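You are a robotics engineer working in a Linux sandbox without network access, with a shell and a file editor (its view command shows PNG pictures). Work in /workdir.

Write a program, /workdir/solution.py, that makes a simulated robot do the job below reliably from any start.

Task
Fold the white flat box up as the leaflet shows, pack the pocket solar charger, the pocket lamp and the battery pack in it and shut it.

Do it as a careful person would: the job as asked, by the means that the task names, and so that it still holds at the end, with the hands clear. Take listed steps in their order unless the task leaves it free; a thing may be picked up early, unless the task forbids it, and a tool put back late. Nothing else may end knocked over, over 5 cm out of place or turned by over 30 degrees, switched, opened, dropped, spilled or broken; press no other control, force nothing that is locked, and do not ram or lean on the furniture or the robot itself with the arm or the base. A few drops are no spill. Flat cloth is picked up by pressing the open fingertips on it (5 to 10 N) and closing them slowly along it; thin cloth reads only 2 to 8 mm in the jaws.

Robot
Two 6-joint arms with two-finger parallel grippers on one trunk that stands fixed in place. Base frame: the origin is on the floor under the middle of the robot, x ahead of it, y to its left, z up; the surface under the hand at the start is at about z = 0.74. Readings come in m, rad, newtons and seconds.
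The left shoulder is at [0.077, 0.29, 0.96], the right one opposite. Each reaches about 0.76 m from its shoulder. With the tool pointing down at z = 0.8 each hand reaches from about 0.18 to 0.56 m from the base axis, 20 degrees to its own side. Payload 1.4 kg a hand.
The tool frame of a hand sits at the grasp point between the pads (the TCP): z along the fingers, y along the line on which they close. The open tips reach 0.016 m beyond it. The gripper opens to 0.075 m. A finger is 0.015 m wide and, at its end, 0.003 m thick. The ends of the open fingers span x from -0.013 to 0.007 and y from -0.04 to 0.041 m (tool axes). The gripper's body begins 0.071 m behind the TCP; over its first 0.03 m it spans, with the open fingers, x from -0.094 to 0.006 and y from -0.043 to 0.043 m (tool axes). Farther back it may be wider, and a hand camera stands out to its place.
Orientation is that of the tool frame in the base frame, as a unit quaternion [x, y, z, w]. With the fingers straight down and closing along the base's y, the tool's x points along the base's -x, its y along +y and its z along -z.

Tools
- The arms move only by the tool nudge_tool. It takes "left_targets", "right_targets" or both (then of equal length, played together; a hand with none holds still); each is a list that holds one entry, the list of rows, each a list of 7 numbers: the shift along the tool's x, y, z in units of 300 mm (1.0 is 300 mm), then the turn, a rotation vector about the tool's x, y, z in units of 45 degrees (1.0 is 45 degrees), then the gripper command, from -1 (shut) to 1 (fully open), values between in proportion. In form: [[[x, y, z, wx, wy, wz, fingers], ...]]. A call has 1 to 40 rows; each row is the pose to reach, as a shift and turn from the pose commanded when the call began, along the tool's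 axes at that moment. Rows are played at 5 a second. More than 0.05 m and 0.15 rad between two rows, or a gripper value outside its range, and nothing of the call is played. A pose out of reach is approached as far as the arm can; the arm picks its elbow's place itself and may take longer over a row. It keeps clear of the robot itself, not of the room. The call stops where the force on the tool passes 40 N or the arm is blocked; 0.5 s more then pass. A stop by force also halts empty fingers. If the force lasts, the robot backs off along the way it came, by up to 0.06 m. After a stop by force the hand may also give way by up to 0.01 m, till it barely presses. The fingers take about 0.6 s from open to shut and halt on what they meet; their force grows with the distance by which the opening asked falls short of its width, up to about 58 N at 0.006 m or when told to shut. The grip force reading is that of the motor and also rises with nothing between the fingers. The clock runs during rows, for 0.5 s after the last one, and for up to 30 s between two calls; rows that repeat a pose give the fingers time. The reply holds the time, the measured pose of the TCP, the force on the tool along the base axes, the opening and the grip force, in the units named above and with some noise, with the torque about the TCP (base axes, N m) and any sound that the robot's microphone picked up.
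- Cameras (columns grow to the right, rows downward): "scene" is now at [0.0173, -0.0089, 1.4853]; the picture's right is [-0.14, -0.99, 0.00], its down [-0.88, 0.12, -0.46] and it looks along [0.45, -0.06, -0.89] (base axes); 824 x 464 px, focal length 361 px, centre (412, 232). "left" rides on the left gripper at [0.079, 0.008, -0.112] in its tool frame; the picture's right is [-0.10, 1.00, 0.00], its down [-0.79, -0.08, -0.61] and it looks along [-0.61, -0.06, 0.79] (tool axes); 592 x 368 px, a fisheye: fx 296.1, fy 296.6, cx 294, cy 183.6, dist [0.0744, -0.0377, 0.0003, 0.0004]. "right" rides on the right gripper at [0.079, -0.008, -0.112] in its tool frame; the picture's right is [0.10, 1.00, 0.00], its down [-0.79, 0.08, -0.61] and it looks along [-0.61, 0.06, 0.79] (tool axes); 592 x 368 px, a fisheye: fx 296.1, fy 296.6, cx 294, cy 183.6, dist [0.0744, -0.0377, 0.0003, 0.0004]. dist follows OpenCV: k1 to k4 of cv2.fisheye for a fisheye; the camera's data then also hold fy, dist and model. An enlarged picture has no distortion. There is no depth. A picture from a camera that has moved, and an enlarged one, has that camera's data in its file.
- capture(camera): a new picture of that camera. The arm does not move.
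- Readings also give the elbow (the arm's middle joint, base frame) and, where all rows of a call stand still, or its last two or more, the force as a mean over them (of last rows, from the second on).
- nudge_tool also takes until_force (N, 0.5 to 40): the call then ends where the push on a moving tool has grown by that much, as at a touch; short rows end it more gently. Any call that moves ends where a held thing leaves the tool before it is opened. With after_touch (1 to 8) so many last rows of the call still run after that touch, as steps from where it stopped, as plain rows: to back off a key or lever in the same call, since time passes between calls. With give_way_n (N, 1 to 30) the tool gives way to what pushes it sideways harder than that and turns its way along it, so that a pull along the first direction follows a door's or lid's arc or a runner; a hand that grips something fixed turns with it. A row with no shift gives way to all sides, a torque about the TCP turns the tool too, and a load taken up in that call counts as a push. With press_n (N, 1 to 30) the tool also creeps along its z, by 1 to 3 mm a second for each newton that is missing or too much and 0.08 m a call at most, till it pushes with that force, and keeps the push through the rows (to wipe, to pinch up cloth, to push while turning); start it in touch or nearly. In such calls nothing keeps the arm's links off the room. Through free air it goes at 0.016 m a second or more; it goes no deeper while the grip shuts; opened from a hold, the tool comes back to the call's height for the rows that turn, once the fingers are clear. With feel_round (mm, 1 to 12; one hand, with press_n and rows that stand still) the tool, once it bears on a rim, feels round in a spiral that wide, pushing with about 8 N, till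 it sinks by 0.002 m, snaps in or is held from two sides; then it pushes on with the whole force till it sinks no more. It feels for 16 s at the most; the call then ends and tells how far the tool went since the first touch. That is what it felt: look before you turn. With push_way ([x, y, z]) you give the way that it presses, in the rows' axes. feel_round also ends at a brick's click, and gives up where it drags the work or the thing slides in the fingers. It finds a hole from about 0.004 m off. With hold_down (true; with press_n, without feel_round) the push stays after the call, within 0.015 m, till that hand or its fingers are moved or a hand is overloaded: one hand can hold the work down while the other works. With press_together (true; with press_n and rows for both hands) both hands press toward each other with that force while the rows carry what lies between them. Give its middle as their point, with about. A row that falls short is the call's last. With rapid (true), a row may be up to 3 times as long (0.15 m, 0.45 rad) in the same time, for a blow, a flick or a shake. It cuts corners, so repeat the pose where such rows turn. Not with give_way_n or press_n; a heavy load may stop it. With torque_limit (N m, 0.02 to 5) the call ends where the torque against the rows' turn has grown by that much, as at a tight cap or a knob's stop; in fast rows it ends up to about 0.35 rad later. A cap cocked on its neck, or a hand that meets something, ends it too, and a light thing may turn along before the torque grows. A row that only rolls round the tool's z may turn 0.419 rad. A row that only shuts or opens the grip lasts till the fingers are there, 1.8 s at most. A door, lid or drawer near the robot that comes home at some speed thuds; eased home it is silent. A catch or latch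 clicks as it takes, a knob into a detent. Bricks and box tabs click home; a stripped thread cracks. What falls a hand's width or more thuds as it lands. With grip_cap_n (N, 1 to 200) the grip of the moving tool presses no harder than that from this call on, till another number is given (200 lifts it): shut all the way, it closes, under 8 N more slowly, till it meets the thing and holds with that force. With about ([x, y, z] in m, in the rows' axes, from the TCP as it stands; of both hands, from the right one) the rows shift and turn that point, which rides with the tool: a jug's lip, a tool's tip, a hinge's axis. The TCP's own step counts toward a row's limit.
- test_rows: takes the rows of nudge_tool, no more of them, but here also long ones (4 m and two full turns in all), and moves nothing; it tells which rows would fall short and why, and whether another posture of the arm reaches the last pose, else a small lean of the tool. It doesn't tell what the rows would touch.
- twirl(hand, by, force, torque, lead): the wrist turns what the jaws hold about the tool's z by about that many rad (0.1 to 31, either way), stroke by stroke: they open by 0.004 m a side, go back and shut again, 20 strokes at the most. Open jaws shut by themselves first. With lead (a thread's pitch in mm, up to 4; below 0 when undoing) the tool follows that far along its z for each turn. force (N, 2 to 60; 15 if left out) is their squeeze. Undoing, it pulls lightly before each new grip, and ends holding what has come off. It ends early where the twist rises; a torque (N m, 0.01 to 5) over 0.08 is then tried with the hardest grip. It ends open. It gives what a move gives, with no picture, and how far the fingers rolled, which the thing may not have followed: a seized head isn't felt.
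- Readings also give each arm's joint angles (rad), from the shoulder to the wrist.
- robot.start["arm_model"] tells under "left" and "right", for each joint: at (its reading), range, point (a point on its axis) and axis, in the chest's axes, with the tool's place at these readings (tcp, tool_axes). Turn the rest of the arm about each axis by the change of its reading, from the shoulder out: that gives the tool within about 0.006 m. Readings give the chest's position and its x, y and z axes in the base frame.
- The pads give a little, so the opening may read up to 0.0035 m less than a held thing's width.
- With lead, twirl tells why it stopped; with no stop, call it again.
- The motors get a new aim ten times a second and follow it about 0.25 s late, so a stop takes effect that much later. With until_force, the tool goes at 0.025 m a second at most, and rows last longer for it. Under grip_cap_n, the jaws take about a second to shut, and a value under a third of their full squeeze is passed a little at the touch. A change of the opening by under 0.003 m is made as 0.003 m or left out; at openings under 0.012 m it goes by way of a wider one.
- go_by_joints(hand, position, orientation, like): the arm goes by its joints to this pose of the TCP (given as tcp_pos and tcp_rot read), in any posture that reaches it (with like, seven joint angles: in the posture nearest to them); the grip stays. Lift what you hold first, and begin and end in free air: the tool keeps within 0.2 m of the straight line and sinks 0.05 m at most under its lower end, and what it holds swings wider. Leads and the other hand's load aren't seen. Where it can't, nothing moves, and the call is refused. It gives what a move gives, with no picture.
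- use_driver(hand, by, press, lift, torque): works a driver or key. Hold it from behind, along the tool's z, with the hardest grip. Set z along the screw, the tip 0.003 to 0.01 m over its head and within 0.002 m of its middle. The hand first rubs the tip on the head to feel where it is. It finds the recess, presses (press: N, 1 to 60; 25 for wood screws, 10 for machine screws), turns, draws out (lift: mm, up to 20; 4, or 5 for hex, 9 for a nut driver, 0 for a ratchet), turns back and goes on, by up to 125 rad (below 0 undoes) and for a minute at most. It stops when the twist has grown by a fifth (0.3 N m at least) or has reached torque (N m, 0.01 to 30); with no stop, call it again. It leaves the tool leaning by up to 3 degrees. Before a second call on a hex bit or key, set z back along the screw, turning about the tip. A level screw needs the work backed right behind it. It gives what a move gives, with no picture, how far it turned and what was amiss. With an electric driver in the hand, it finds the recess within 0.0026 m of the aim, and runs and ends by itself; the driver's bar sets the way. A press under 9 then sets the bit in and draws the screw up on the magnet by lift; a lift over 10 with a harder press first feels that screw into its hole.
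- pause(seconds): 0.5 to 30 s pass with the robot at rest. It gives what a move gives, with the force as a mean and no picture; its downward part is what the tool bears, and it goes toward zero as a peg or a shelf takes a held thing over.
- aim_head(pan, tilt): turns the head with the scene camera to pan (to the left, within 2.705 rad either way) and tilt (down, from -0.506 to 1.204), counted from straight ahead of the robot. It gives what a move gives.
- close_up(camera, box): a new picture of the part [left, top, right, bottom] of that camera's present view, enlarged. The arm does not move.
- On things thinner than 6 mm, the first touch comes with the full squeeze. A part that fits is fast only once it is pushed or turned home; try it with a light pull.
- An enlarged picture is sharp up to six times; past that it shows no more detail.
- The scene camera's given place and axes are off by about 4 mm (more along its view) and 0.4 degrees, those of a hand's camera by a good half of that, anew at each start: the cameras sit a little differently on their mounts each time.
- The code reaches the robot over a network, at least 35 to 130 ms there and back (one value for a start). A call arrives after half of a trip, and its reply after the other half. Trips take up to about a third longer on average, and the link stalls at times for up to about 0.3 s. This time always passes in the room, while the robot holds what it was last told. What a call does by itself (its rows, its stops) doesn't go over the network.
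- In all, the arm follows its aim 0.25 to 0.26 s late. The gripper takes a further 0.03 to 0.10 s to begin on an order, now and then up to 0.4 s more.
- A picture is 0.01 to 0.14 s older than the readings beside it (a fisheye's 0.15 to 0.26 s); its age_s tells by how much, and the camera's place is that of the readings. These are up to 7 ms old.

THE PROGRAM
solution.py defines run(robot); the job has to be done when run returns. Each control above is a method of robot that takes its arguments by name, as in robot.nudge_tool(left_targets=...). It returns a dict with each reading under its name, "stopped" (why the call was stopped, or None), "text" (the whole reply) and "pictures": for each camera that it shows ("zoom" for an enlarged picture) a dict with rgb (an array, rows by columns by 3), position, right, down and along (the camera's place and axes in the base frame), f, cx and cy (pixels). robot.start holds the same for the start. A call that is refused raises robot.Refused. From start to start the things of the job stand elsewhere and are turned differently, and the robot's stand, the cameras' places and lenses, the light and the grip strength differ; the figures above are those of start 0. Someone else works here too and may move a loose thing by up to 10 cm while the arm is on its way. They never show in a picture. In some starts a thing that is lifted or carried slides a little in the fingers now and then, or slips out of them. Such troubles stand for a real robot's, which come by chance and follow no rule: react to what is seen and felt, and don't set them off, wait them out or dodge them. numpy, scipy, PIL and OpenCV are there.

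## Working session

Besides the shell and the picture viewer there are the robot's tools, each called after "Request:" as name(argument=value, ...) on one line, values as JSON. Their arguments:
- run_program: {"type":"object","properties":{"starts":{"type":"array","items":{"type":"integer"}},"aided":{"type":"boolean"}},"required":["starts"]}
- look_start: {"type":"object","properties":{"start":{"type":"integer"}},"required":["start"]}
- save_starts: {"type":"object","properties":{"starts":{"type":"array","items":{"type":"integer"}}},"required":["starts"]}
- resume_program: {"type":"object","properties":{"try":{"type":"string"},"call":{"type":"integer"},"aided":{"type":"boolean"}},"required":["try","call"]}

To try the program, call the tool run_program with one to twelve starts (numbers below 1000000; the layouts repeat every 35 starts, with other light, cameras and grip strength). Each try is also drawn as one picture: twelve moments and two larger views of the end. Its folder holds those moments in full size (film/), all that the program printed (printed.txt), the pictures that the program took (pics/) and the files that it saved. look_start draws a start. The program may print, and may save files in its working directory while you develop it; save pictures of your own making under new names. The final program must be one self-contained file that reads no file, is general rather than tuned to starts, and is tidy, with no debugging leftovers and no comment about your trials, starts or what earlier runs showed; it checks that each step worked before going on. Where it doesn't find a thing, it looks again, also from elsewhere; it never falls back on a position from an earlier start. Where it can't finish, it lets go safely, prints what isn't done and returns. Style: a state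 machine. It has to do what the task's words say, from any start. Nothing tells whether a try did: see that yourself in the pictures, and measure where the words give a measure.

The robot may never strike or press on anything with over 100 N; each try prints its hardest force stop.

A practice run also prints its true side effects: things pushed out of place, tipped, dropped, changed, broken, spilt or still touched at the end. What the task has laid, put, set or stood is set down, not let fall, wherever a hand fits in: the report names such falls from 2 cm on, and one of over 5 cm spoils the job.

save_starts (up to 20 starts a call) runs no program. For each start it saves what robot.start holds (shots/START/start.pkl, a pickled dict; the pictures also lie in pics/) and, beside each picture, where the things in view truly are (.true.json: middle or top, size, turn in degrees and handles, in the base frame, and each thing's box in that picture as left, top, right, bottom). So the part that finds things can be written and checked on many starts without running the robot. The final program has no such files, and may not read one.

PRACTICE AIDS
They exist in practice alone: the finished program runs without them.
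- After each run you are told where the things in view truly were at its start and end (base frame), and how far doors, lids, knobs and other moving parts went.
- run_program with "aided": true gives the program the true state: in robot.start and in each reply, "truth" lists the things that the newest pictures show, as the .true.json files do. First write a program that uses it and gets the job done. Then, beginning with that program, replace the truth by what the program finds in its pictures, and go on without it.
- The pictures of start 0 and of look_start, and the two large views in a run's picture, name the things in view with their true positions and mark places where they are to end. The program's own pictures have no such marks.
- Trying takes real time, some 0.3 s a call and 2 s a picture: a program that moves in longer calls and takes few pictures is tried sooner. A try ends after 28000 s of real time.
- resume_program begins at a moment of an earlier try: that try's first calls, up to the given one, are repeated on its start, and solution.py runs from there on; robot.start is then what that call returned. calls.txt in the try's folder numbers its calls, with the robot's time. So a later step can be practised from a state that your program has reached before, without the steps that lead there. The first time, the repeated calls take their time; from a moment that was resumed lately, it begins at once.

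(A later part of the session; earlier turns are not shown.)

```bash
cd /workdir; cat parts/15_box.py parts/20_skills.py
```

```text
# ---------------------------------------------------------------------------------------------------- the box

Panel = namedtuple("Panel", "parent pivot axis outline")
SIDES = {-1: "right", 1: "left"}


def both_halves(half):
    return half + [(u, -v) for u, v in half[::-1]]


def make_panels():
    """The blank as it lies flat. Each panel turns up about its crease, and parents come before their children."""
    panels = {
        "floor": Panel(None, (0, 0), (0, 0), both_halves([(-56.5, 96.5), (56.5, 96.5)])),
        "front wall": Panel("floor", (-56.5, 0), (0, 1), both_halves([(-101.5, 97.8), (-61.5, 97.8), (-56.5, 96.5)])),
        "wall top": Panel("front wall", (-101.5, 0), (0, 1), both_halves([(-108.4, 93.2), (-101.5, 93.2)])),
        "inner wall": Panel("wall top", (-108.4, 0), (0, 1), both_halves(
            [(-150.3, 35.5), (-153.3, 37.8), (-153.3, 68.6), (-150.3, 71), (-150.3, 90.5), (-108.4, 93.2)])),
        "back wall": Panel("floor", (56.5, 0), (0, -1), both_halves([(56.5, 96.1), (101.5, 96.1)])),
        "lid": Panel("back wall", (101.5, 0), (0, -1), both_halves([(101.5, 92), (204.6, 92)])),
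        "flap": Panel("lid", (204.6, 0), (0, -1), both_halves([(204.6, 87), (241.5, 75.2)]))}
    for side, name in SIDES.items():
        def half(*outline):
            return [(u, side * v) for u, v in outline[::side]]

        wall = name + " side"
        panels[wall] = Panel("floor", (0, side * 96.5), (side, 0),
                             half((-53.5, 96.5), (-53.5, 141.5), (53.5, 141.5), (53.5, 96.5)))
        panels[name + " front ear"] = Panel(wall, (-53.2, 0), (0, 1), half(
            (-53.2, 100.2), (-110.8, 100.2), (-110.8, 129.5), (-91.5, 139.5), (-53.2, 139.5)))
        panels[name + " back ear"] = Panel(wall, (53.2, 0), (0, -1), half(
            (53.2, 139.5), (85.5, 139.5), (105, 129.5), (105, 100.2), (53.2, 100.2)))
        panels[name + " wing"] = Panel("lid", (0, side * 92), (side, 0), half(
            (108, 92), (109.5, 99), (113.8, 106), (122.5, 114.2), (133.2, 121.1), (148.2, 128.7), (183, 128.7), (197.5, 92)))
    return panels


PANELS = make_panels()
FLAT = dict.fromkeys(PANELS, 0.0)
SLOTS = [[(u, side * v) for u, v in ((-51.5, 34.8), (-46.8, 34.8), (-46.8, 71.4), (-51.5, 71.4))] for side in SIDES]
THICKNESS = 3.0


def hinges(angles):
    """For each panel, the turn and the shift that take it from the flat blank to its folded place."""
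    moves = {None: (np.eye(3), np.zeros(3))}
    for name, panel in PANELS.items():
        R, t = moves[panel.parent]
        step, pivot = turn(np.radians(angles[name]) * vec(*panel.axis, 0)), vec(*panel.pivot, THICKNESS / 2)
        moves[name] = R @ step, t + R @ (pivot - step @ pivot)
    return moves


def outlines(angles, height=THICKNESS / 2):
    """The corners of each panel in the box's frame. Height 0 is the card's outer face."""
    moves = hinges(angles)
    return {name: np.insert(np.array(panel.outline, float), 2, height, 1) @ moves[name][0].T + moves[name][1]
            for name, panel in PANELS.items()}


def footprint(angles):
    """Points all along the panels' outlines."""
    points = np.concatenate([np.linspace(a, b, int(np.linalg.norm(b - a) / 30) + 2)
                             for outline in outlines(angles).values() for a, b in zip(outline, np.roll(outline, -1, 0))])
    return points[np.unique(np.round(points / 12), axis=0, return_index=True)[1]]


Item = namedtuple("Item", "size colour strength slot")
ITEMS = {"solar charger": Item((70, 48, 16), (0, 1, 0), 0.07, -51),
         "lamp": Item((70, 34, 18), (1, 1, 0), 0.45, 5),
         "battery pack": Item((69, 38, 19), (0, 0, 1), 0.3, 56)}


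def block(size, margin=0):
    """Points around the foot and the top of a thing that lies on the table."""
    u, v = size[0] / 2 + margin, size[1] / 2 + margin
    outline = both_halves([(-u, 1), (-u, v - 3), (3 - u, v), (-u / 3, v), (u / 3, v), (u - 3, v), (u, v - 3), (u, 1)])
    return np.array([(*p, z) for p in outline for z in (2, size[2] - 1)])


# ---------------------------------------------------------------------------------------------------- the skills
# A skill is a list of beats in the frame of the box. One hand works and the other may hold.

class Beat:
    """Ways for the working and the holding hand, played together, and what follows them.

    step: the longest stride. settle: the hands are in free air and correct their place. wait: seconds for a crease
    to take its set. jaws: the least and the most that the moved hand's jaws must read. leave: that hand goes to rest.
    when: a test of the hands and the moved arm, without which the beat is left out.
    """

    def __init__(self, work=(), hold=(), step=45, settle=False, wait=0, jaws=None, leave=False, when=None):
        self.ways = ([Way(*w) for w in work], [Way(*w) for w in hold])
        self.step, self.settle, self.wait, self.jaws = step, settle, wait, jaws
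        self.leave, self.when = leave, when

    def but(self, work, hold):
        return Beat(work, hold, self.step, self.settle, self.wait, self.jaws, self.leave, self.when)


def clicked(hands, _):
    return hands.clicked


def not_clicked(hands, _):
    return not hands.clicked


def lagging(_, arm):
    """Whether friction holds the fingertip back from where it is pushed along the table."""
    return (arm.aim.p - arm.tip()[0]) @ unit(arm.aim.force * (1, 1, 0)) > 3.5


def within(frame, beats):
    return [b.but(*map(frame.ways, b.ways)) for b in beats]


def on_side(side, beats):
    """Skills are written for the box's right side (-1) and mirrored for its left (1)."""
    return within(Frame(0, 0, 0, side), beats)


def by_holder(beats):
    return [b.but(*b.ways[::-1]) for b in beats]


def still(rows, gap=None, force=(0, 0, 0)):
    return [(None, None, gap, force)] * rows


def drop(R, gap):
    """How far the lowest corner of the fingers lies under their middle."""
    return -min(R[2] @ (x, y, 0) for x in (-13, 7) for y in (-gap / 2 - 3, gap / 2 + 3))


def set_of(bent):
    """The angle that a crease springs back to."""
    return 0.62 * (bent - 12)


CARD, DOUBLE_WALL, EAR = (1.0, 4.5), (8.1, 12.5), (36.8, 41)
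LIGHTLY = 7.4


class Grip(namedtuple("Grip", "take carry let")):
    """The beats that take hold of something, the pose that carries it, and the beats that let it go."""

    def slant(self):
        return round(np.degrees(np.arccos(min(-self.carry.R[2, 2], 1))))


def grip_on_side(side, grip):
    return Grip(on_side(side, grip.take), Frame(0, 0, 0, side).ways([grip.carry])[0], on_side(side, grip.let))


def ear_grip(R):
    """One fingertip pushes against the edge of the flat back ear, which puts the other just over the slit beside it."""
    def outer_finger(v, z, lean, force=(0, 0, 0)):
        return vec(74, v, z + drop(R, 0)) + rx(lean) @ vec(0, 20, 0), rx(lean) @ R, 40, force

    p = vec(74, -119.8, drop(R, 0))
    take = [Beat([outer_finger(-147, 90, 8), outer_finger(-147, 12, 8)], settle=True),
            Beat([outer_finger(-147, 2, 8), outer_finger(-147, 0, 8, up(-3))], step=4),
            Beat([outer_finger(-131, 0, 8, (0, 1.8, -2.5))], step=3),
            *[Beat([outer_finger(-131, 0, 8, (0, push, -1.5))] * 2, when=lagging) for push in (1.9, 2.7, 3.8, 5.2)],
            Beat([outer_finger(-130, 0, 4, (0, 1.8, -4)), outer_finger(-129, 0, 1.5, (0, 1.8, -7))]
                 + [outer_finger(-129, 0, -1, (0, 1.5, -10))] * 3 + still(3, 35.5, up(-8)), jaws=EAR)]
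    return Grip(take, Way(p + up(1), R, 35.5, up(-1)), [Beat([(p, None, 42), (), (), (p + up(90),)])])


def wall_grip(u, v, R, jaws):
    """A pinch on an upright wall of the tray."""
    p, shut = vec(u, v, 27), LIGHTLY * (jaws == DOUBLE_WALL)
    take = [Beat([(p + up(70), R, 36), (p + up(32),)], settle=True), Beat([(p,)] + still(4, shut), step=16, jaws=jaws)]
    return Grip(take, Way(p + up(1.5), R, shut), [Beat([(p,), ()] + still(3, 36) + [(p + up(70),)])])


def ear_grips(sides):
    return [grip_on_side(side, ear_grip(tool(heading, tilt)))
            for side in sides for heading in (0, 180) for tilt in (12, 28, 3, 42)]


def side_grips(sides):
    return [grip_on_side(side, wall_grip(0, -97, tool(heading, tilt), CARD))
            for side in sides for heading in (0, 180) for tilt in (5, 28)]


def front_grips():
    return [wall_grip(-53, v, tool(heading, tilt), DOUBLE_WALL)
            for v in (-60, 60) for heading in (-90, 90) for tilt in (5, 28)]


def pinch_fold(start, top, heading, tilt):
    """Bend a pinched panel, whose crease is the x axis and which lies toward -y when flat, and let it go."""
    def at(angle, gap=0, push=2):
        return (0, -16 * cosd(angle), 1.5 + 16 * sind(angle)), tool(heading, tilt, 90 - angle), gap, up(-push)

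    def arc(a, b):
        return np.linspace(a, b, int(abs(b - a) / 15) + 2)[1:]

    rest = set_of(top) + 2
    return [Beat([at(a) for a in arc(start, top)], wait=2.5),
            Beat([at(a, 0, 1) for a in arc(top, rest)] + [at(rest, 0, 0), at(rest, 30, 0), ()]
                 + [((0, -60 * cosd(rest), 60 * sind(rest)),), ((0, -60 * cosd(rest), 100),)])]


def fold_side(heading, tilt, holder, prise):
    """Prise a side up by its back ear and then, with the floor held down, push it far enough over to stand."""
    floor, crease, R = vec(-30, 55, 3), vec(0, -96.5, 1.5), tool(heading, tilt, 35)
    grip, low = ear_grip(tool(heading, tilt)), 5 + drop(R, 0)

    def rolled(a, gap=grip.carry.gap, back=0):
        return crease + rx(-a) @ (grip.carry.p - crease + up(back - 1)), rx(-a) @ grip.carry.R, gap, up(-1)

    def pushed(a, push):
        n = vec(0, sind(a), cosd(a))
        return crease + 33 * vec(0, -cosd(a), sind(a)) - 4.5 * n, R, 0, push * n

    holder = ry(tilt * cosd(heading)) @ rx(-22) @ tool(holder)
    beats = [Beat((), [(floor + (0, 30, 95), holder, 0), (floor + up(12),)], settle=True),
             Beat((), [(floor,), (floor, None, 0, (0, -2, -12))], step=4)]
    if prise:
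        beats = (grip.take + [Beat([rolled(a) for a in (0, 13, 26, 39, 52)], wait=1.5), Beat([rolled(36), rolled(22)])]
                 + beats + [Beat([rolled(22, 42)] * 3 + [rolled(22, 42, 55)])])
    return beats + [
        Beat([((0, -160, 85), tool(heading, tilt, 15), 0), ((0, -160, low), R)], settle=True),
        Beat([((0, -131, low),)] + [pushed(a, 3) for a in range(30, 140, 15)] + [pushed(150, p) for p in (7, 11, 14)],
             step=12, wait=4.5),
        Beat([pushed(a, 0) for a in (145, 120, 90)] + [((0, -125, 40),), ((0, -125, 95), tool(heading, tilt, 15))],
             [(floor,), (floor,), (floor + (0, 30, 95),)], step=25)]


def fold_ears(grip, angles, tilt):
    """With the other side held, take each ear by its faces and turn it round its crease. End -1 is the front."""
    beats = by_holder(grip.take + [Beat([(*grip.carry[:3], up(-5))])])
    for end, start in angles.items():
        def at(a, gap, z=27):
            along = vec(end * cosd(a), sind(a), 0)
            return vec(end * 53.2, -97, z) + 36 * along, tool(90 + end * (90 + a), tilt), gap

        beats += [Beat([at(start, 40, 90), at(start, 40, 58)], settle=True),
                  Beat([at(start, 40)] + still(4, 0), step=16, jaws=CARD),
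                  Beat([at(a, 0) for a in np.linspace(start, 152, 14)[1:]], wait=4),
                  Beat([at(a, 0) for a in (136, 120, 105, 90)] + [at(90, 24)] * 3 + [at(90, 24, 90)])]
    return beats + by_holder(grip.let)


def roll_front(wall, bend, grip, tilt, press):
    """Raise the front wall, roll its top and the inner wall over the ears and squeeze the tabs up to their slots.

    The wall starts at the angle wall, with the inner wall bent against it by bend. The finger nearer to the lid
    does the rolling. It backs off once, so that the ears, which the roll pushes inward, spring back.
    """
    def hand(lean):
        return ry(-lean) @ tool(-90, tilt)

    def far_finger(p, lean, force, gap):
        return p - (gap / 2 + 1.5) * vec(cosd(lean), 0, sind(lean)), hand(lean), gap, force

    def rolled(a, b, gap, off=0):
        r, push, lean = (np.interp(a + b, (58, 88, 120, 140, 180), along)
                         for along in ((31.5, 24.5, 27, 29, 32), (2.6, 3, 5, 5.5, 6), (30, 30, 26, 24, 4)))
        n = vec(sind(a + b), 0, cosd(a + b))
        p = vec(-56.5 - 48.5 * cosd(a) - r * cosd(a + b), 0, 1.5 + 48.5 * sind(a) + r * sind(a + b))
        return far_finger(p - (2.5 + off) * n, lean, push * n * (off == 0), gap)

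    def pressed(*ways):
        return [far_finger(vec(u, 0, z), 0, up(-push), gap) for u, z, push, gap in ways]

    def seat(gap):
        stroke = [((-53, 0, low + 14 - 4 * k), None, gap, up(-3.5 * k)) for k in (0, 1, 2, 3, 4, 4)]
        return Beat([((-53, 0, low + 14), None, 16)] * 3 + stroke, when=not_clicked)

    floor, holder = vec(12, 0, 3) + 12 * unit(press[:, 0] * (1, 1, 0)), ry(30) @ press
    graze, low, edge = 3 + drop(hand(35), 0), 7 + drop(hand(0), 0), vec(-49, 0, 49)
    flat, jaws = wall + bend < 18, 44 * (rolled(wall, bend, 44, 18)[0][2] > 22)
    rise = [rolled(a, bend, jaws) for a in (12, 24, 36, 48, 58) if a > wall]
    roll = [Beat(rise or [rolled(wall, bend, jaws)], step=14),
            Beat([rolled(max(wall, 60 + gap / 20), bend, max(gap, jaws)) for gap in (8, 16, 25, 34, 44)]),
            Beat([rolled(max(wall, a), bend, 44) for a in (73, 86)] + [rolled(90, max(bend, 10), 44)], step=8),
            Beat([rolled(92, max(bend, b), 44 + b / 20) for b in (28, 48, 70, 90, 90)], step=6)]
    if flat:
        begin = by_holder(grip.take) + [
            Beat([((-180, -15, 100), hand(35), 0), ((-178, -15, 20),)], [(grip.carry.p + up(38),)], settle=True),
            Beat([((-170, -15, graze),), ((-138, -10, graze),)], step=10),
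            Beat((), [grip.carry], step=10)] + by_holder(grip.let)
    elif wall + bend < 190:
        p, R = rolled(wall, bend, jaws, 18)[:2]
        begin = [Beat([(p + (-25, 0, 60), R, jaws), (np.maximum(p, (-np.inf, 0, 12)),)], settle=True)]
    else:
        begin, roll = [Beat(pressed((-23, 110, 0, 48), (-23, 70, 0, 48)), settle=True)], []
    return begin + within(Frame(5 * flat, 0, 0), [
        Beat((), [(floor + (15, 0, 85), holder, 0), (floor + up(10),)], settle=not flat),
        Beat((), [(floor,), (floor, None, 0, (-4, 0, -20))], step=4),
        *roll,
        Beat(pressed((-23, 42, 8, 48), *[(-23, 38, 9, 48)] * 3), step=6),
        Beat(pressed((-29, 52, 4, 48), *[(-33, 55, 3, 48)] * 2), step=6),
        Beat(pressed((-23, 44, 7, 46), (-21, 34, 8, 43), (-20, 26, 9, 41), (-20, 20, 9, 40)), step=4),
        Beat(pressed((-23, 16, 7, 35), (-27, 12, 6, 30))
             + [((gap / 2 - 58, 0, low), None, gap, up(-5)) for gap in (25, 20, 15, 15)], step=4, jaws=(0, 21)),
        *[seat(gap) for gap in (9.4, 8.8, 8.2, 7.6, 9.2, 8.4, 0, 9.6, 9, 8.4, 7.8, 7)],
        Beat([((-53, 0, low + 8), None, 24)] * 3 + [((-53, 0, 80),)]),
        Beat((), [(floor,), (floor + (20, 0, 90),)], leave=True),
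        Beat([(edge + up(25), tool(-90 + 50 * np.sign(tilt), tilt), 0), (), (edge + up(5),)], when=clicked),
        Beat([(edge,), (edge, None, 0, up(-24)), ()], step=4, when=clicked),
        Beat([(edge,), (edge + up(50),)], step=20, when=clicked)])


def fold_edge(grip, crease, top, heading, tilt):
    """One hand lifts the tray, so that the other gets a wing or the flap between its jaws and can bend it."""
    R = tool(heading, tilt, 42)
    low = 4.5 + drop(R, 54)
    beats = [Beat([((0, -62, 95), tool(heading, tilt, 20), 54), ((0, -58, low), R)], settle=True),
             Beat([((0, -12, low),)], step=12),
             Beat([(None, None, gap) for gap in (40, 28, 16, 0, 0)], jaws=(1, 16)),
             Beat([((0, -16 * sind(42), 1.5 + 16 * cosd(42)),)], step=8)]
    reach, slide, close, lower = within(crease, beats)
    return (by_holder(grip.take)
            + [reach.but(reach.ways[0], [(grip.carry.p + up(27),)]), slide, close,
               lower.but(lower.ways[0], [(grip.carry.p - up(2),)]), Beat((), grip.let[0].ways[0], leave=True)]
            + within(crease, pinch_fold(48, top, heading, tilt)))


def on_lid(a, r, v, depth):
    """A point r from the lid's crease and depth under the lid, with the back wall up and the lid bent by a."""
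    return vec(56.5, v, 46.5) + r * vec(-sind(a), 0, cosd(a)) + depth * into_lid(a)


def into_lid(a):
    return vec(-cosd(a), 0, -sind(a))


def down_lid(a):
    return vec(sind(a), 0, -cosd(a))


def astride(a, v, push, squeeze=0, bear=0, gap=62, roll=18):
    """One finger on the lid at v, the other down beside its right wing. Bearing on the crease keeps the tray put."""
    R = turn(np.radians(roll) * down_lid(a)) @ tool(0, 55 - 0.6 * a)
    return on_lid(a, 68, v, -3) + R[:, 1] * gap / 2, R, gap, push * into_lid(a) + bear * down_lid(a) + (0, squeeze, 0)


def shut_lid(state, flap, tilt, front_tilt, plate_lean):
    """Raise the back wall and the lid, squeeze the wings in between the sides, tuck the flap in and press."""
    back_crease, front = vec(56.5, 0, 1.5), ry(-48) @ tool(-90, front_tilt)
    wall, holder = vec(-15, 96.5, 35), tool(180, 54)

    def behind(lean):
        return ry(lean) @ tool(-90, tilt)

    def by_flap(a, gap, out=0):
        p = vec(148.1, 0, 0) + (17 + out) * vec(cosd(flap), 0, sind(flap))
        return back_crease + ry(-a) @ p, behind(90 - flap - a), gap, ry(-a) @ up(1.5 * (a > 0))

    def under_lid(a):
        n = vec(-sind(a), 0, cosd(a))
        return back_crease + (110 * cosd(a), -50, 110 * sind(a)) - 5 * n, behind(40), 0, 1.5 * n

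    def plate(a, v, squeeze=0):
        R = turn(-np.radians(np.interp(v, (95, 118), (14, 2))) * down_lid(a)) @ tool(180, plate_lean)
        return on_lid(a, 64, v, 16), R, 0, squeeze * ((0, -1, 0) + 0.5 * down_lid(a))

    def tuck(a, bend, push, r=24, clear=3):
        out = a + 90 + bend
        n = vec(-sind(out), 0, cosd(out))
        return on_lid(a, 103, 25, 0) + r * vec(cosd(out), 0, sind(out)) - clear * n, front, 0, push * n

    away = -holder[:, 2]
    over_wall = [(wall + 30 * away + up(50), holder, 30), (wall + 30 * away,)]
    hold_wall = Beat((), [(wall,)] + still(4, 0) + still(2, 0, up(-9)), step=12, jaws=CARD)
    behind_lid = (on_lid(12, 66, -50, -3), behind(40), 0, 2 * into_lid(12))
    if state == "open":
        beats = [
            Beat([(by_flap(0, 36, 45)[0] + up(40), behind(90 - flap), 36), by_flap(0, 36, 34)], over_wall, settle=True),
            hold_wall,
            Beat([by_flap(0, 36)] + [by_flap(0, 0)] * 4, jaws=CARD),
            Beat([by_flap(a, 0) for a in (12, 24, 36, 50)], step=30, wait=1.5),
            Beat([by_flap(36, 0), by_flap(26, 0)] + [by_flap(26, 36)] * 3 + [by_flap(26, 36, 45)]
                 + [((250, -50, 140), behind(30), 0), ((250, -50, 14), behind(40)), ((180, -50, 14),)], step=35),
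            Beat([under_lid(a) for a in (15, 30, 45, 60, 75, 90)] + [behind_lid], step=20)]
    elif state == "half raised":
        beats = [Beat([((250, -50, 140), behind(30), 0), ((250, -50, 14), behind(40))], over_wall, settle=True), hold_wall,
                 Beat([((180, -50, 14),)] + [under_lid(a) for a in (15, 30, 45, 60, 75, 90)] + [behind_lid], step=20)]
    else:
        beats = [Beat([((120, -50, 200), behind(40), 0), ((120, -50, 105),)], over_wall, settle=True), hold_wall,
                 Beat([behind_lid], step=20)]
    beats += [
        Beat([astride(24, -52, 2, gap=gap, roll=-6) for gap in (0, 20, 40, 62)], step=20),
        Beat([astride(30, -52, 2.5, 0, 1)], wait=3),
        Beat([astride(26, -52, 1.5, 0, 1)],
             [(wall,)] + still(3, 24) + [(wall + 30 * away,), ((-50, 118, 76), plate(26, 118)[1])]),
        Beat((), [((-50, 124, 80), None, 0)] * 2),
        Beat((), [plate(26, 120)], step=20, settle=True),
        Beat([astride(26, -40, 1.5, 2, 1)] + [astride(28, -30, 2, 4.2, 2)] * 2,
             [plate(26, 107, 2)] + [plate(28, 96, 4.2)] * 2, step=6),
        *[Beat([astride(a, -29, 3, 5, 2)], [plate(a, 95, 5)], step=4) for a in (36, 45, 54, 62)],
        Beat([astride(62, -40, 3.5), astride(62, -52, 3.5)], [plate(62, 107), plate(62, 118)], step=10),
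        Beat((), [((-55, 120, 110),), ((-110, 25, 110), front), tuck(59, 72, 0, clear=20)])]
    if state == "wings in":
        p, R, gap, _ = astride(48, -52, 0)
        beats = [Beat([(p + up(60), R, gap), (p + up(12),)], [((-110, 25, 130), front, 0)], settle=True),
                 Beat([astride(55, -52, 2), astride(62, -52, 3.5)], step=8), Beat((), [tuck(59, 65, 0, clear=20)])]
    return beats + [
        Beat([astride(61, -52, 4, 0, -1)], [tuck(59, *x) for x in ((80, 0), (95, 1.5), (110, 2.5), (118, 3), (118, 3))],
             step=4),
        *[Beat([astride(a, -52, 5.5, 0, -2)], [tuck(a - 2, 115, 3, r)], step=4) for a, r in ((68, 24), (73, 24), (79, 20))],
        Beat((), [((-80, 25, 64),), ((-100, 25, 120),)], leave=True),
        Beat([astride(85, -52, 5), astride(90, -52, 8), astride(90, -52, 10)], step=6, wait=1),
        Beat([astride(90, -52, 0), ((0, -85, 120),)], step=20)]
```

```bash
cd /workdir; cat parts/40_see.py
```

```text
# ---------------------------------------------------------------------------------------------------- the seeing

def cut_edges():
    """For the panels whose corrugated edge shows when they stand: points on that edge and their outward normals."""
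    edges = {}
    for name, panel in PANELS.items():
        if name.endswith(("side", "ear", "inner wall", "wing", "flap")):
            outline, points = np.array(panel.outline), []
            for a, b in zip(outline, np.roll(outline, -1, 0)):
                outward = unit(b - a)[::-1] * (1, -1)
                outward *= np.sign(outward @ (a - outline.mean(0)))
                if outward @ np.cross((*panel.axis, 0), up(-1))[:2] > -0.5 and not (name.endswith("side") and abs(outward[0]) > 0.5):
                    n = int(np.linalg.norm(b - a) / 3)
                    points += [(*p, THICKNESS / 2, *outward, 0) for p in np.linspace(a, b, 2 * n + 1)[1::2]]
            edges[name] = np.hsplit(np.array(points), 2)
    return edges


CUT_EDGES = cut_edges()
FACES = {name: np.array([(*p, z) for z in (0.8, THICKNESS) for p in panel.outline]) for name, panel in PANELS.items()}


def climb(score, x, steps, rounds):
    """The best place near x, by ever smaller steps along each axis."""
    x, steps, best = np.array(x, float), np.array(steps, float), score(x)
    for _ in range(rounds):
        for _ in range(5):
            before = best
            for step in np.r_[np.diag(steps), -np.diag(steps)]:
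                value = score(x + step)
                if value > best:
                    x, best = x + step, value
            if best == before:
                break
        steps /= 2
    return x, best


def box_candidates(view, angles, count=3):
    """Poses at which the box, a bright shape on dark ground, fits the picture best."""
    pixels = view.pixels(PLAN)
    light = cv2.copyMakeBorder(sample(tones(view.rgb), pixels)[..., 0], 60, 60, 60, 60, cv2.BORDER_REPLICATE)
    shapes, fits = outlines(angles).values(), []
    for yaw in range(-180, 180, 5):
        shape = np.zeros((121, 121), np.uint8)
        for outline in shapes:
            paint(shape, (outline @ rz(yaw).T)[:, 1::-1] / CELL + 60, 1)
        ring = cv2.dilate(shape, np.ones((7, 7))) - shape
        lining = shape - cv2.erode(shape, np.ones((7, 7)))
        fit = cv2.matchTemplate(light, np.float32(lining / lining.sum() - ring / ring.sum()), cv2.TM_CCORR)
        fit *= view.shows(pixels) & (np.linalg.norm(PLAN, axis=-1) < 900)
        fits.append((fit.max(), *PLAN.reshape(-1, 3)[fit.argmax(), :2], yaw))
    chosen = []
    for _, *pose in sorted(fits, reverse=True):
        if all(abs(wrap(pose[2] - other[2])) > 25 for other in chosen):
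            chosen.append(pose)
    return chosen[:count]


def colours(view, box):
    """The tones of the table around the flat blank, and those of the blank."""
    picture = tones(view.rgb)
    ring, lining = (view.pixels(box.outer(RIM + k * RIM_NORMALS)) for k in (16, -12))
    around = sample(picture, ring[view.shows(ring)])
    table = np.median(around[around[:, 1] >= np.percentile(around[:, 1], 35)], 0)
    return table, np.median(sample(picture, lining[view.shows(lining)]), 0)


def item_candidates(view, table, hidden, name, near=None):
    """The places where something of a thing's colour and shape lies in full view, and how well each fits."""
    item, found = ITEMS[name], []
    own, corners = np.array(item.colour, bool), block(item.size, -1)
    balanced = view.rgb * np.exp(vec(1, 0, -1) * (table[1] - 0.1) / 2 - table[0])
    vivid = balanced[..., own].min(-1) - balanced[..., ~own].max(-1) > item.strength
    mask = cv2.morphologyEx(np.uint8(vivid & (hidden == 0)), cv2.MORPH_CLOSE, np.ones((5, 5)))
    for outline in cv2.findContours(mask, cv2.RETR_EXTERNAL, cv2.CHAIN_APPROX_SIMPLE)[0]:
        hull = np.float32(cv2.convexHull(outline)[:, 0])
        middle, sides, yaw = cv2.minAreaRect(np.float32(view.ground(hull, item.size[2] / 2)[:, :2]))
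        size = sides[0] * sides[1] / (item.size[0] * item.size[1])
        if size < 0.3 or (size > 2.2 and not near) or not view.shows(hull, 1).all():
            continue

        def overlap(pose):
            model = cv2.convexHull(np.float32(view.pixels(Frame(*pose).outer(corners))))
            shared = cv2.intersectConvexConvex(model, hull)[0]
            return shared / (cv2.contourArea(model) + cv2.contourArea(hull) - shared)

        starts = [near.pose] if near else [(*middle, yaw), (*middle, yaw + 90)]
        pose, fit = max((climb(overlap, start, (4, 4, 8), 5) for start in starts), key=lambda f: f[1])
        found.append((Frame(*pose), fit))
    return found


class Sight:
    """A picture of the head camera, read for where it shows card and where bare table."""

    def __init__(self, view, table, white, arms, room):
        self.view, self.table, self.white = view, table, white
        self.hidden = np.zeros(view.rgb.shape[:2], np.uint8)
        for balls in arms:
            sizes = (Arm.RADII + 14) * view.focal[0] / np.maximum((balls - view.place) @ view.axes[:, 2], 50)
            for pixel, size in zip(np.clip(view.pixels(balls), -9999, 9999), sizes):
                cv2.circle(self.hidden, tuple(map(int, pixel)), int(size), 1, -1)
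        paint_hull(self.hidden, view.pixels(np.maximum(PLATFORM, (60, -np.inf, 0))), 1)
        clear = self.hidden == 0
        if room:
            ground = view.ground(np.stack(np.meshgrid(*map(np.arange, view.size)), -1))
            clear &= lookup((room.inside > 5) & (distance_from(room.taken) > 5), ground)
        light, blue = np.moveaxis((tones(view.rgb) - table) / (white - table), -1, 0)
        self.card = np.float32(np.clip(4 * np.maximum(light, 0.85 * blue) - 2.1, -1, 1) * clear)
        brown = white[1] - tones(view.rgb, 1.3)[..., 1]
        self.brown = np.float32(np.clip(brown / 0.25, 0, 1) * (brown < 0.8) * (self.hidden == 0))

    def ignore(self, items):
        for name, frame in items.items():
            for image in (self.card, self.brown):
                paint_hull(image, self.view.pixels(frame.outer(block(ITEMS[name].size, 4))), 0)
        return self

    def in_view(self):
        pixels = self.view.pixels(PLAN)
        return self.view.shows(pixels) & (sample(self.hidden, pixels) == 0)

    def bare_table(self):
        """The cells of the plan that have the table's colour."""
        light, blue = np.moveaxis(sample(tones(self.view.rgb, 1.2), self.view.pixels(PLAN)) - self.table, -1, 0)
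        contrast = self.table[1] - self.white[1]
        return self.in_view() & (-0.7 < light) & (light < 0.36) & (-0.42 * contrast < blue) & (blue < 0.16)

    def silhouette(self, frame, moves):
        mask = np.zeros(self.card.shape, np.uint8)
        for name, face in FACES.items():
            paint_hull(mask, self.view.pixels(frame.outer(face @ moves[name][0].T + moves[name][1])), 1)
        return mask

    def score(self, pose, moves):
        """Square millimetres of card under the model, less those of table, plus its cut edges that are seen."""
        frame, view = Frame(*pose), self.view
        mask = self.silhouette(frame, moves)
        area = cv2.mean(self.card, mask)[0] * cv2.countNonZero(mask) * ((frame.origin - view.place) @ view.axes[:, 2] / view.focal[0]) ** 2
        points = frame.outer(np.concatenate([p @ moves[name][0].T + moves[name][1] for name, (p, _) in CUT_EDGES.items()]))
        normals = np.concatenate([n @ moves[name][0].T for name, (_, n) in CUT_EDGES.items()]) @ frame.axes.T
        facing = np.clip(2 * normals @ unit(view.place - frame.origin), 0, 1)
        return area + 24 * facing @ sample(self.brown, view.pixels(points))

    def agreement(self, pose, angles):
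        """The share of the band along the model's outline that looks as it should."""
        mask = self.silhouette(Frame(*pose), hinges(angles))
        band = (cv2.dilate(mask, np.ones((13, 13))) > cv2.erode(mask, np.ones((13, 13)))) & (self.card != 0)
        return np.mean((self.card[band] > 0) == (mask[band] > 0)) if band.sum() > 600 else np.nan

    def place_box(self, pose, angles, coarse=8):
        moves = hinges(angles)
        return climb(lambda x: self.score(x, moves), pose, (coarse, coarse, coarse / 3), int(np.log2(coarse)) + 2)

    def fit_box(self, pose, guesses, free):
        """The pose and the free angles that fit best, starting from the best of some guesses at the angles."""
        (pose, _), angles = max(((self.place_box(pose, angles), angles) for angles in guesses), key=lambda fit: fit[0][1])
        for name in free:
            trials = ({**angles, name: angle} for angle in (angles[name], *range(0, 130, 3)))
            angles = max(trials, key=lambda trial: self.score(pose, hinges(trial)) - 0.5 * abs(trial[name] - angles[name]))
        x, _ = climb(lambda x: self.score(x[:3], hinges({**angles, **dict(zip(free, x[3:]))})),
                     (*pose, *(angles[name] for name in free)), (2, 2, 0.7, *[4] * len(free)), 3)
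        return x[:3], {**angles, **dict(zip(free, x[3:]))}


class Eyes:
    """The head camera, and what it has last seen of the box and the three things."""

    GAZES = ((-0.3, 1.1), (0.25, 1.1), (-0.85, 1.1), (-0.3, 0.85))

    def __init__(self, hands):
        self.hands, self.correction, self.gaze = hands, np.zeros((2, 3)), None
        self.wide = self.colours = self.room = self.box = None
        self.angles, self.items, self.doubted = dict(FLAT), {}, {}

    def view(self, picture):
        view = View(picture)
        return view.moved((self.correction @ view.axes.T).ravel())

    def sight(self, picture, arms=None):
        return Sight(self.view(picture), *self.colours, arms or self.hands.figures(), self.room)

    def capture(self, gaze):
        if gaze != self.gaze:
            self.hands.call("aim_head", pan=gaze[0], tilt=gaze[1])
        self.gaze, self.wide = gaze, self.hands.call("capture", camera="scene")["pictures"]["scene"]
        return self.wide

    def close_up(self, points, margin):
        wide = self.view(self.wide)
        pixels = wide.pixels(np.concatenate([points + (x, y, 0) for x in (-margin, margin) for y in (-margin, margin)]))
        half = wide.size * np.clip((np.ptp(pixels, axis=0) / wide.size).max(), 0.2, 1) / 2
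        middle = np.clip((pixels.min(0) + pixels.max(0)) / 2, half, wide.size - half)
        box = [int(edge) for edge in (*(middle - half), *(middle + half))]
        return self.sight(self.hands.call("close_up", camera="scene", box=box)["pictures"]["zoom"])

    def find_blank(self):
        """Find the flat blank anew. Its known shape also tells how the camera sits on its mount."""
        for gaze in self.GAZES:
            wide, fits = self.view(self.capture(gaze)), []
            for pose in box_candidates(wide, FLAT):
                self.colours = colours(wide, Frame(*pose))
                sight = self.sight(self.wide)
                pose = sight.place_box(pose, FLAT)[0]
                fits.append((sight.agreement(pose, FLAT), *pose))
            for _, *pose in sorted(np.nan_to_num(fits).tolist(), reverse=True):
                self.box = Frame(*pose)
                self.colours = colours(wide, self.box)
                sight = self.close_up(self.box.outer(RIM), 25)
                self.box = Frame(*sight.place_box(pose, FLAT, 4)[0])
                by, _, share = align(sight.view, self.box, sight.hidden, (6, 0.01), (12, 8, 4, 2.5, 2))
                if share > 0.7:
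                    self.correction = self.correction + by.reshape(2, 3) @ sight.view.axes
                    return
        raise Trouble("the flat box is not to be seen")

    def loose(self):
        """The outlines of what may be moved."""
        return ([self.box.outer(outline) for outline in outlines(self.angles).values()]
                + [frame.outer(block(ITEMS[name].size)) for name, frame in self.items.items()])

    def in_tray(self, frame):
        return (abs(self.box.inner(frame.outer(block((60, 25, 0))))[:, :2]) < (54, 97)).all()

    def box_lies_at(self, box):
        """What is in the tray goes along with it."""
        for name, frame in self.items.items():
            if self.in_tray(frame):
                place = box.outer(self.box.inner(frame.origin))
                self.items[name] = Frame(*place[:2], frame.pose[2] + box.pose[2] - self.box.pose[2])
        self.box = box

    def spot(self, sight, names, least):
        """Note where the sight shows the things, and return those that it does not show."""
        missing = []
        for name in names:
            expected = self.items.get(name, self.box).origin
            found = [(fit - np.linalg.norm(frame.origin - expected) / 1000, frame)
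                     for frame, fit in item_candidates(sight.view, sight.table, sight.hidden, name)
                     if fit > (0.4 if self.in_tray(frame) else least) and np.linalg.norm(frame.origin - expected) < 600]
            if found:
                self.items[name] = max(found, key=lambda f: f[0])[1]
            else:
                missing.append(name)
        return missing

    def find_items(self, names):
        """Look closely where the things were, then over the whole table, then all round with the hands aside."""
        def missing_from_close(names):
            known = [self.items[name].origin for name in names if name in self.items]
            return self.spot(self.close_up(np.array(known), 70), names, 0.8) if known else names

        names, usual = missing_from_close(names), self.gaze
        for hand, gazes in ((None, [usual]), ("right", self.GAZES), ("left", self.GAZES)):
            if names and hand:
                self.hands.go(hand, self.hands.arms[hand].aside())
            for gaze in gazes:
                if names:
                    self.spot(self.sight(self.capture(gaze)), names, 0.7)
                    names = missing_from_close(names)
        if self.gaze != usual:
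            self.capture(usual)
        if names:
            raise Trouble("the %s is not to be seen" % names[0])

    def fit(self, pose, guesses, free):
        sight = self.close_up(Frame(*pose).outer(np.concatenate([footprint(angles) for angles in guesses])), 25)
        pose, angles = sight.ignore(self.items).fit_box(pose, guesses, free)
        return sight, pose, angles

    def find_box(self, guesses, free):
        """Fit the box's pose and free angles where it was, or else wherever it is. Gives the sight that showed it."""
        sight, pose, angles = self.fit(self.box.pose, guesses, free)
        for gaze in (self.gaze, *self.GAZES, None):
            if sight.agreement(pose, angles) > 0.85:
                self.box_lies_at(Frame(*pose[:2], wrap(pose[2])))
                self.angles = angles
                return sight
            if gaze:
                wide = self.sight(self.capture(gaze)).ignore(self.items)
                starts = [(start, angles) for angles in guesses for start in box_candidates(wide.view, angles)]
                starts += [(self.box.pose + (x, y, 0), guesses[0]) for x in (-60, 0, 60) for y in (-60, 0, 60)]
                pose = max((wide.place_box(*start) for start in starts), key=lambda fit: fit[1])[0]
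                sight, pose, angles = self.fit(pose, guesses, free)
        raise Trouble("the box is not to be seen")

    def doubt(self, name, frame):
        """Break off over a thing that seems moved, unless a good look has already shown that this is just where it is."""
        before, self.doubted[name] = self.doubted.get(name), frame
        if not before or np.linalg.norm(before.origin - frame.origin) > 4 or abs(sind(before.pose[2] - frame.pose[2])) > 0.07:
            raise Trouble("the %s seems to have been moved" % name)

    def confirm_box(self):
        """With the hands over the box, see that it still lies where it was."""
        sight = self.close_up(self.box.outer(footprint(self.angles)), 25).ignore(self.items)
        if sight.agreement(self.box.pose, self.angles) < 0.72:
            self.doubt("box", self.box)

    def confirm_item(self, name, calibration):
        """With a hand over a thing, see through that hand's camera just where it lies."""
        hand, frame = calibration.arm.name, self.items[name]
        view, _ = calibration.view(self.hands.call("capture", camera=hand)["pictures"][hand])
        seen, fit = max(item_candidates(view, np.median(calibration.tables, 0), 0, name, frame),
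                        key=lambda found: found[1], default=(frame, 0))
        if fit < 0.6 or np.linalg.norm(seen.origin - frame.origin) > 16 or (fit > 0.85 and abs(seen.pose[2] - frame.pose[2]) > 15):
            self.doubt(name, frame)
            return frame
        return seen if fit > 0.85 else frame
```

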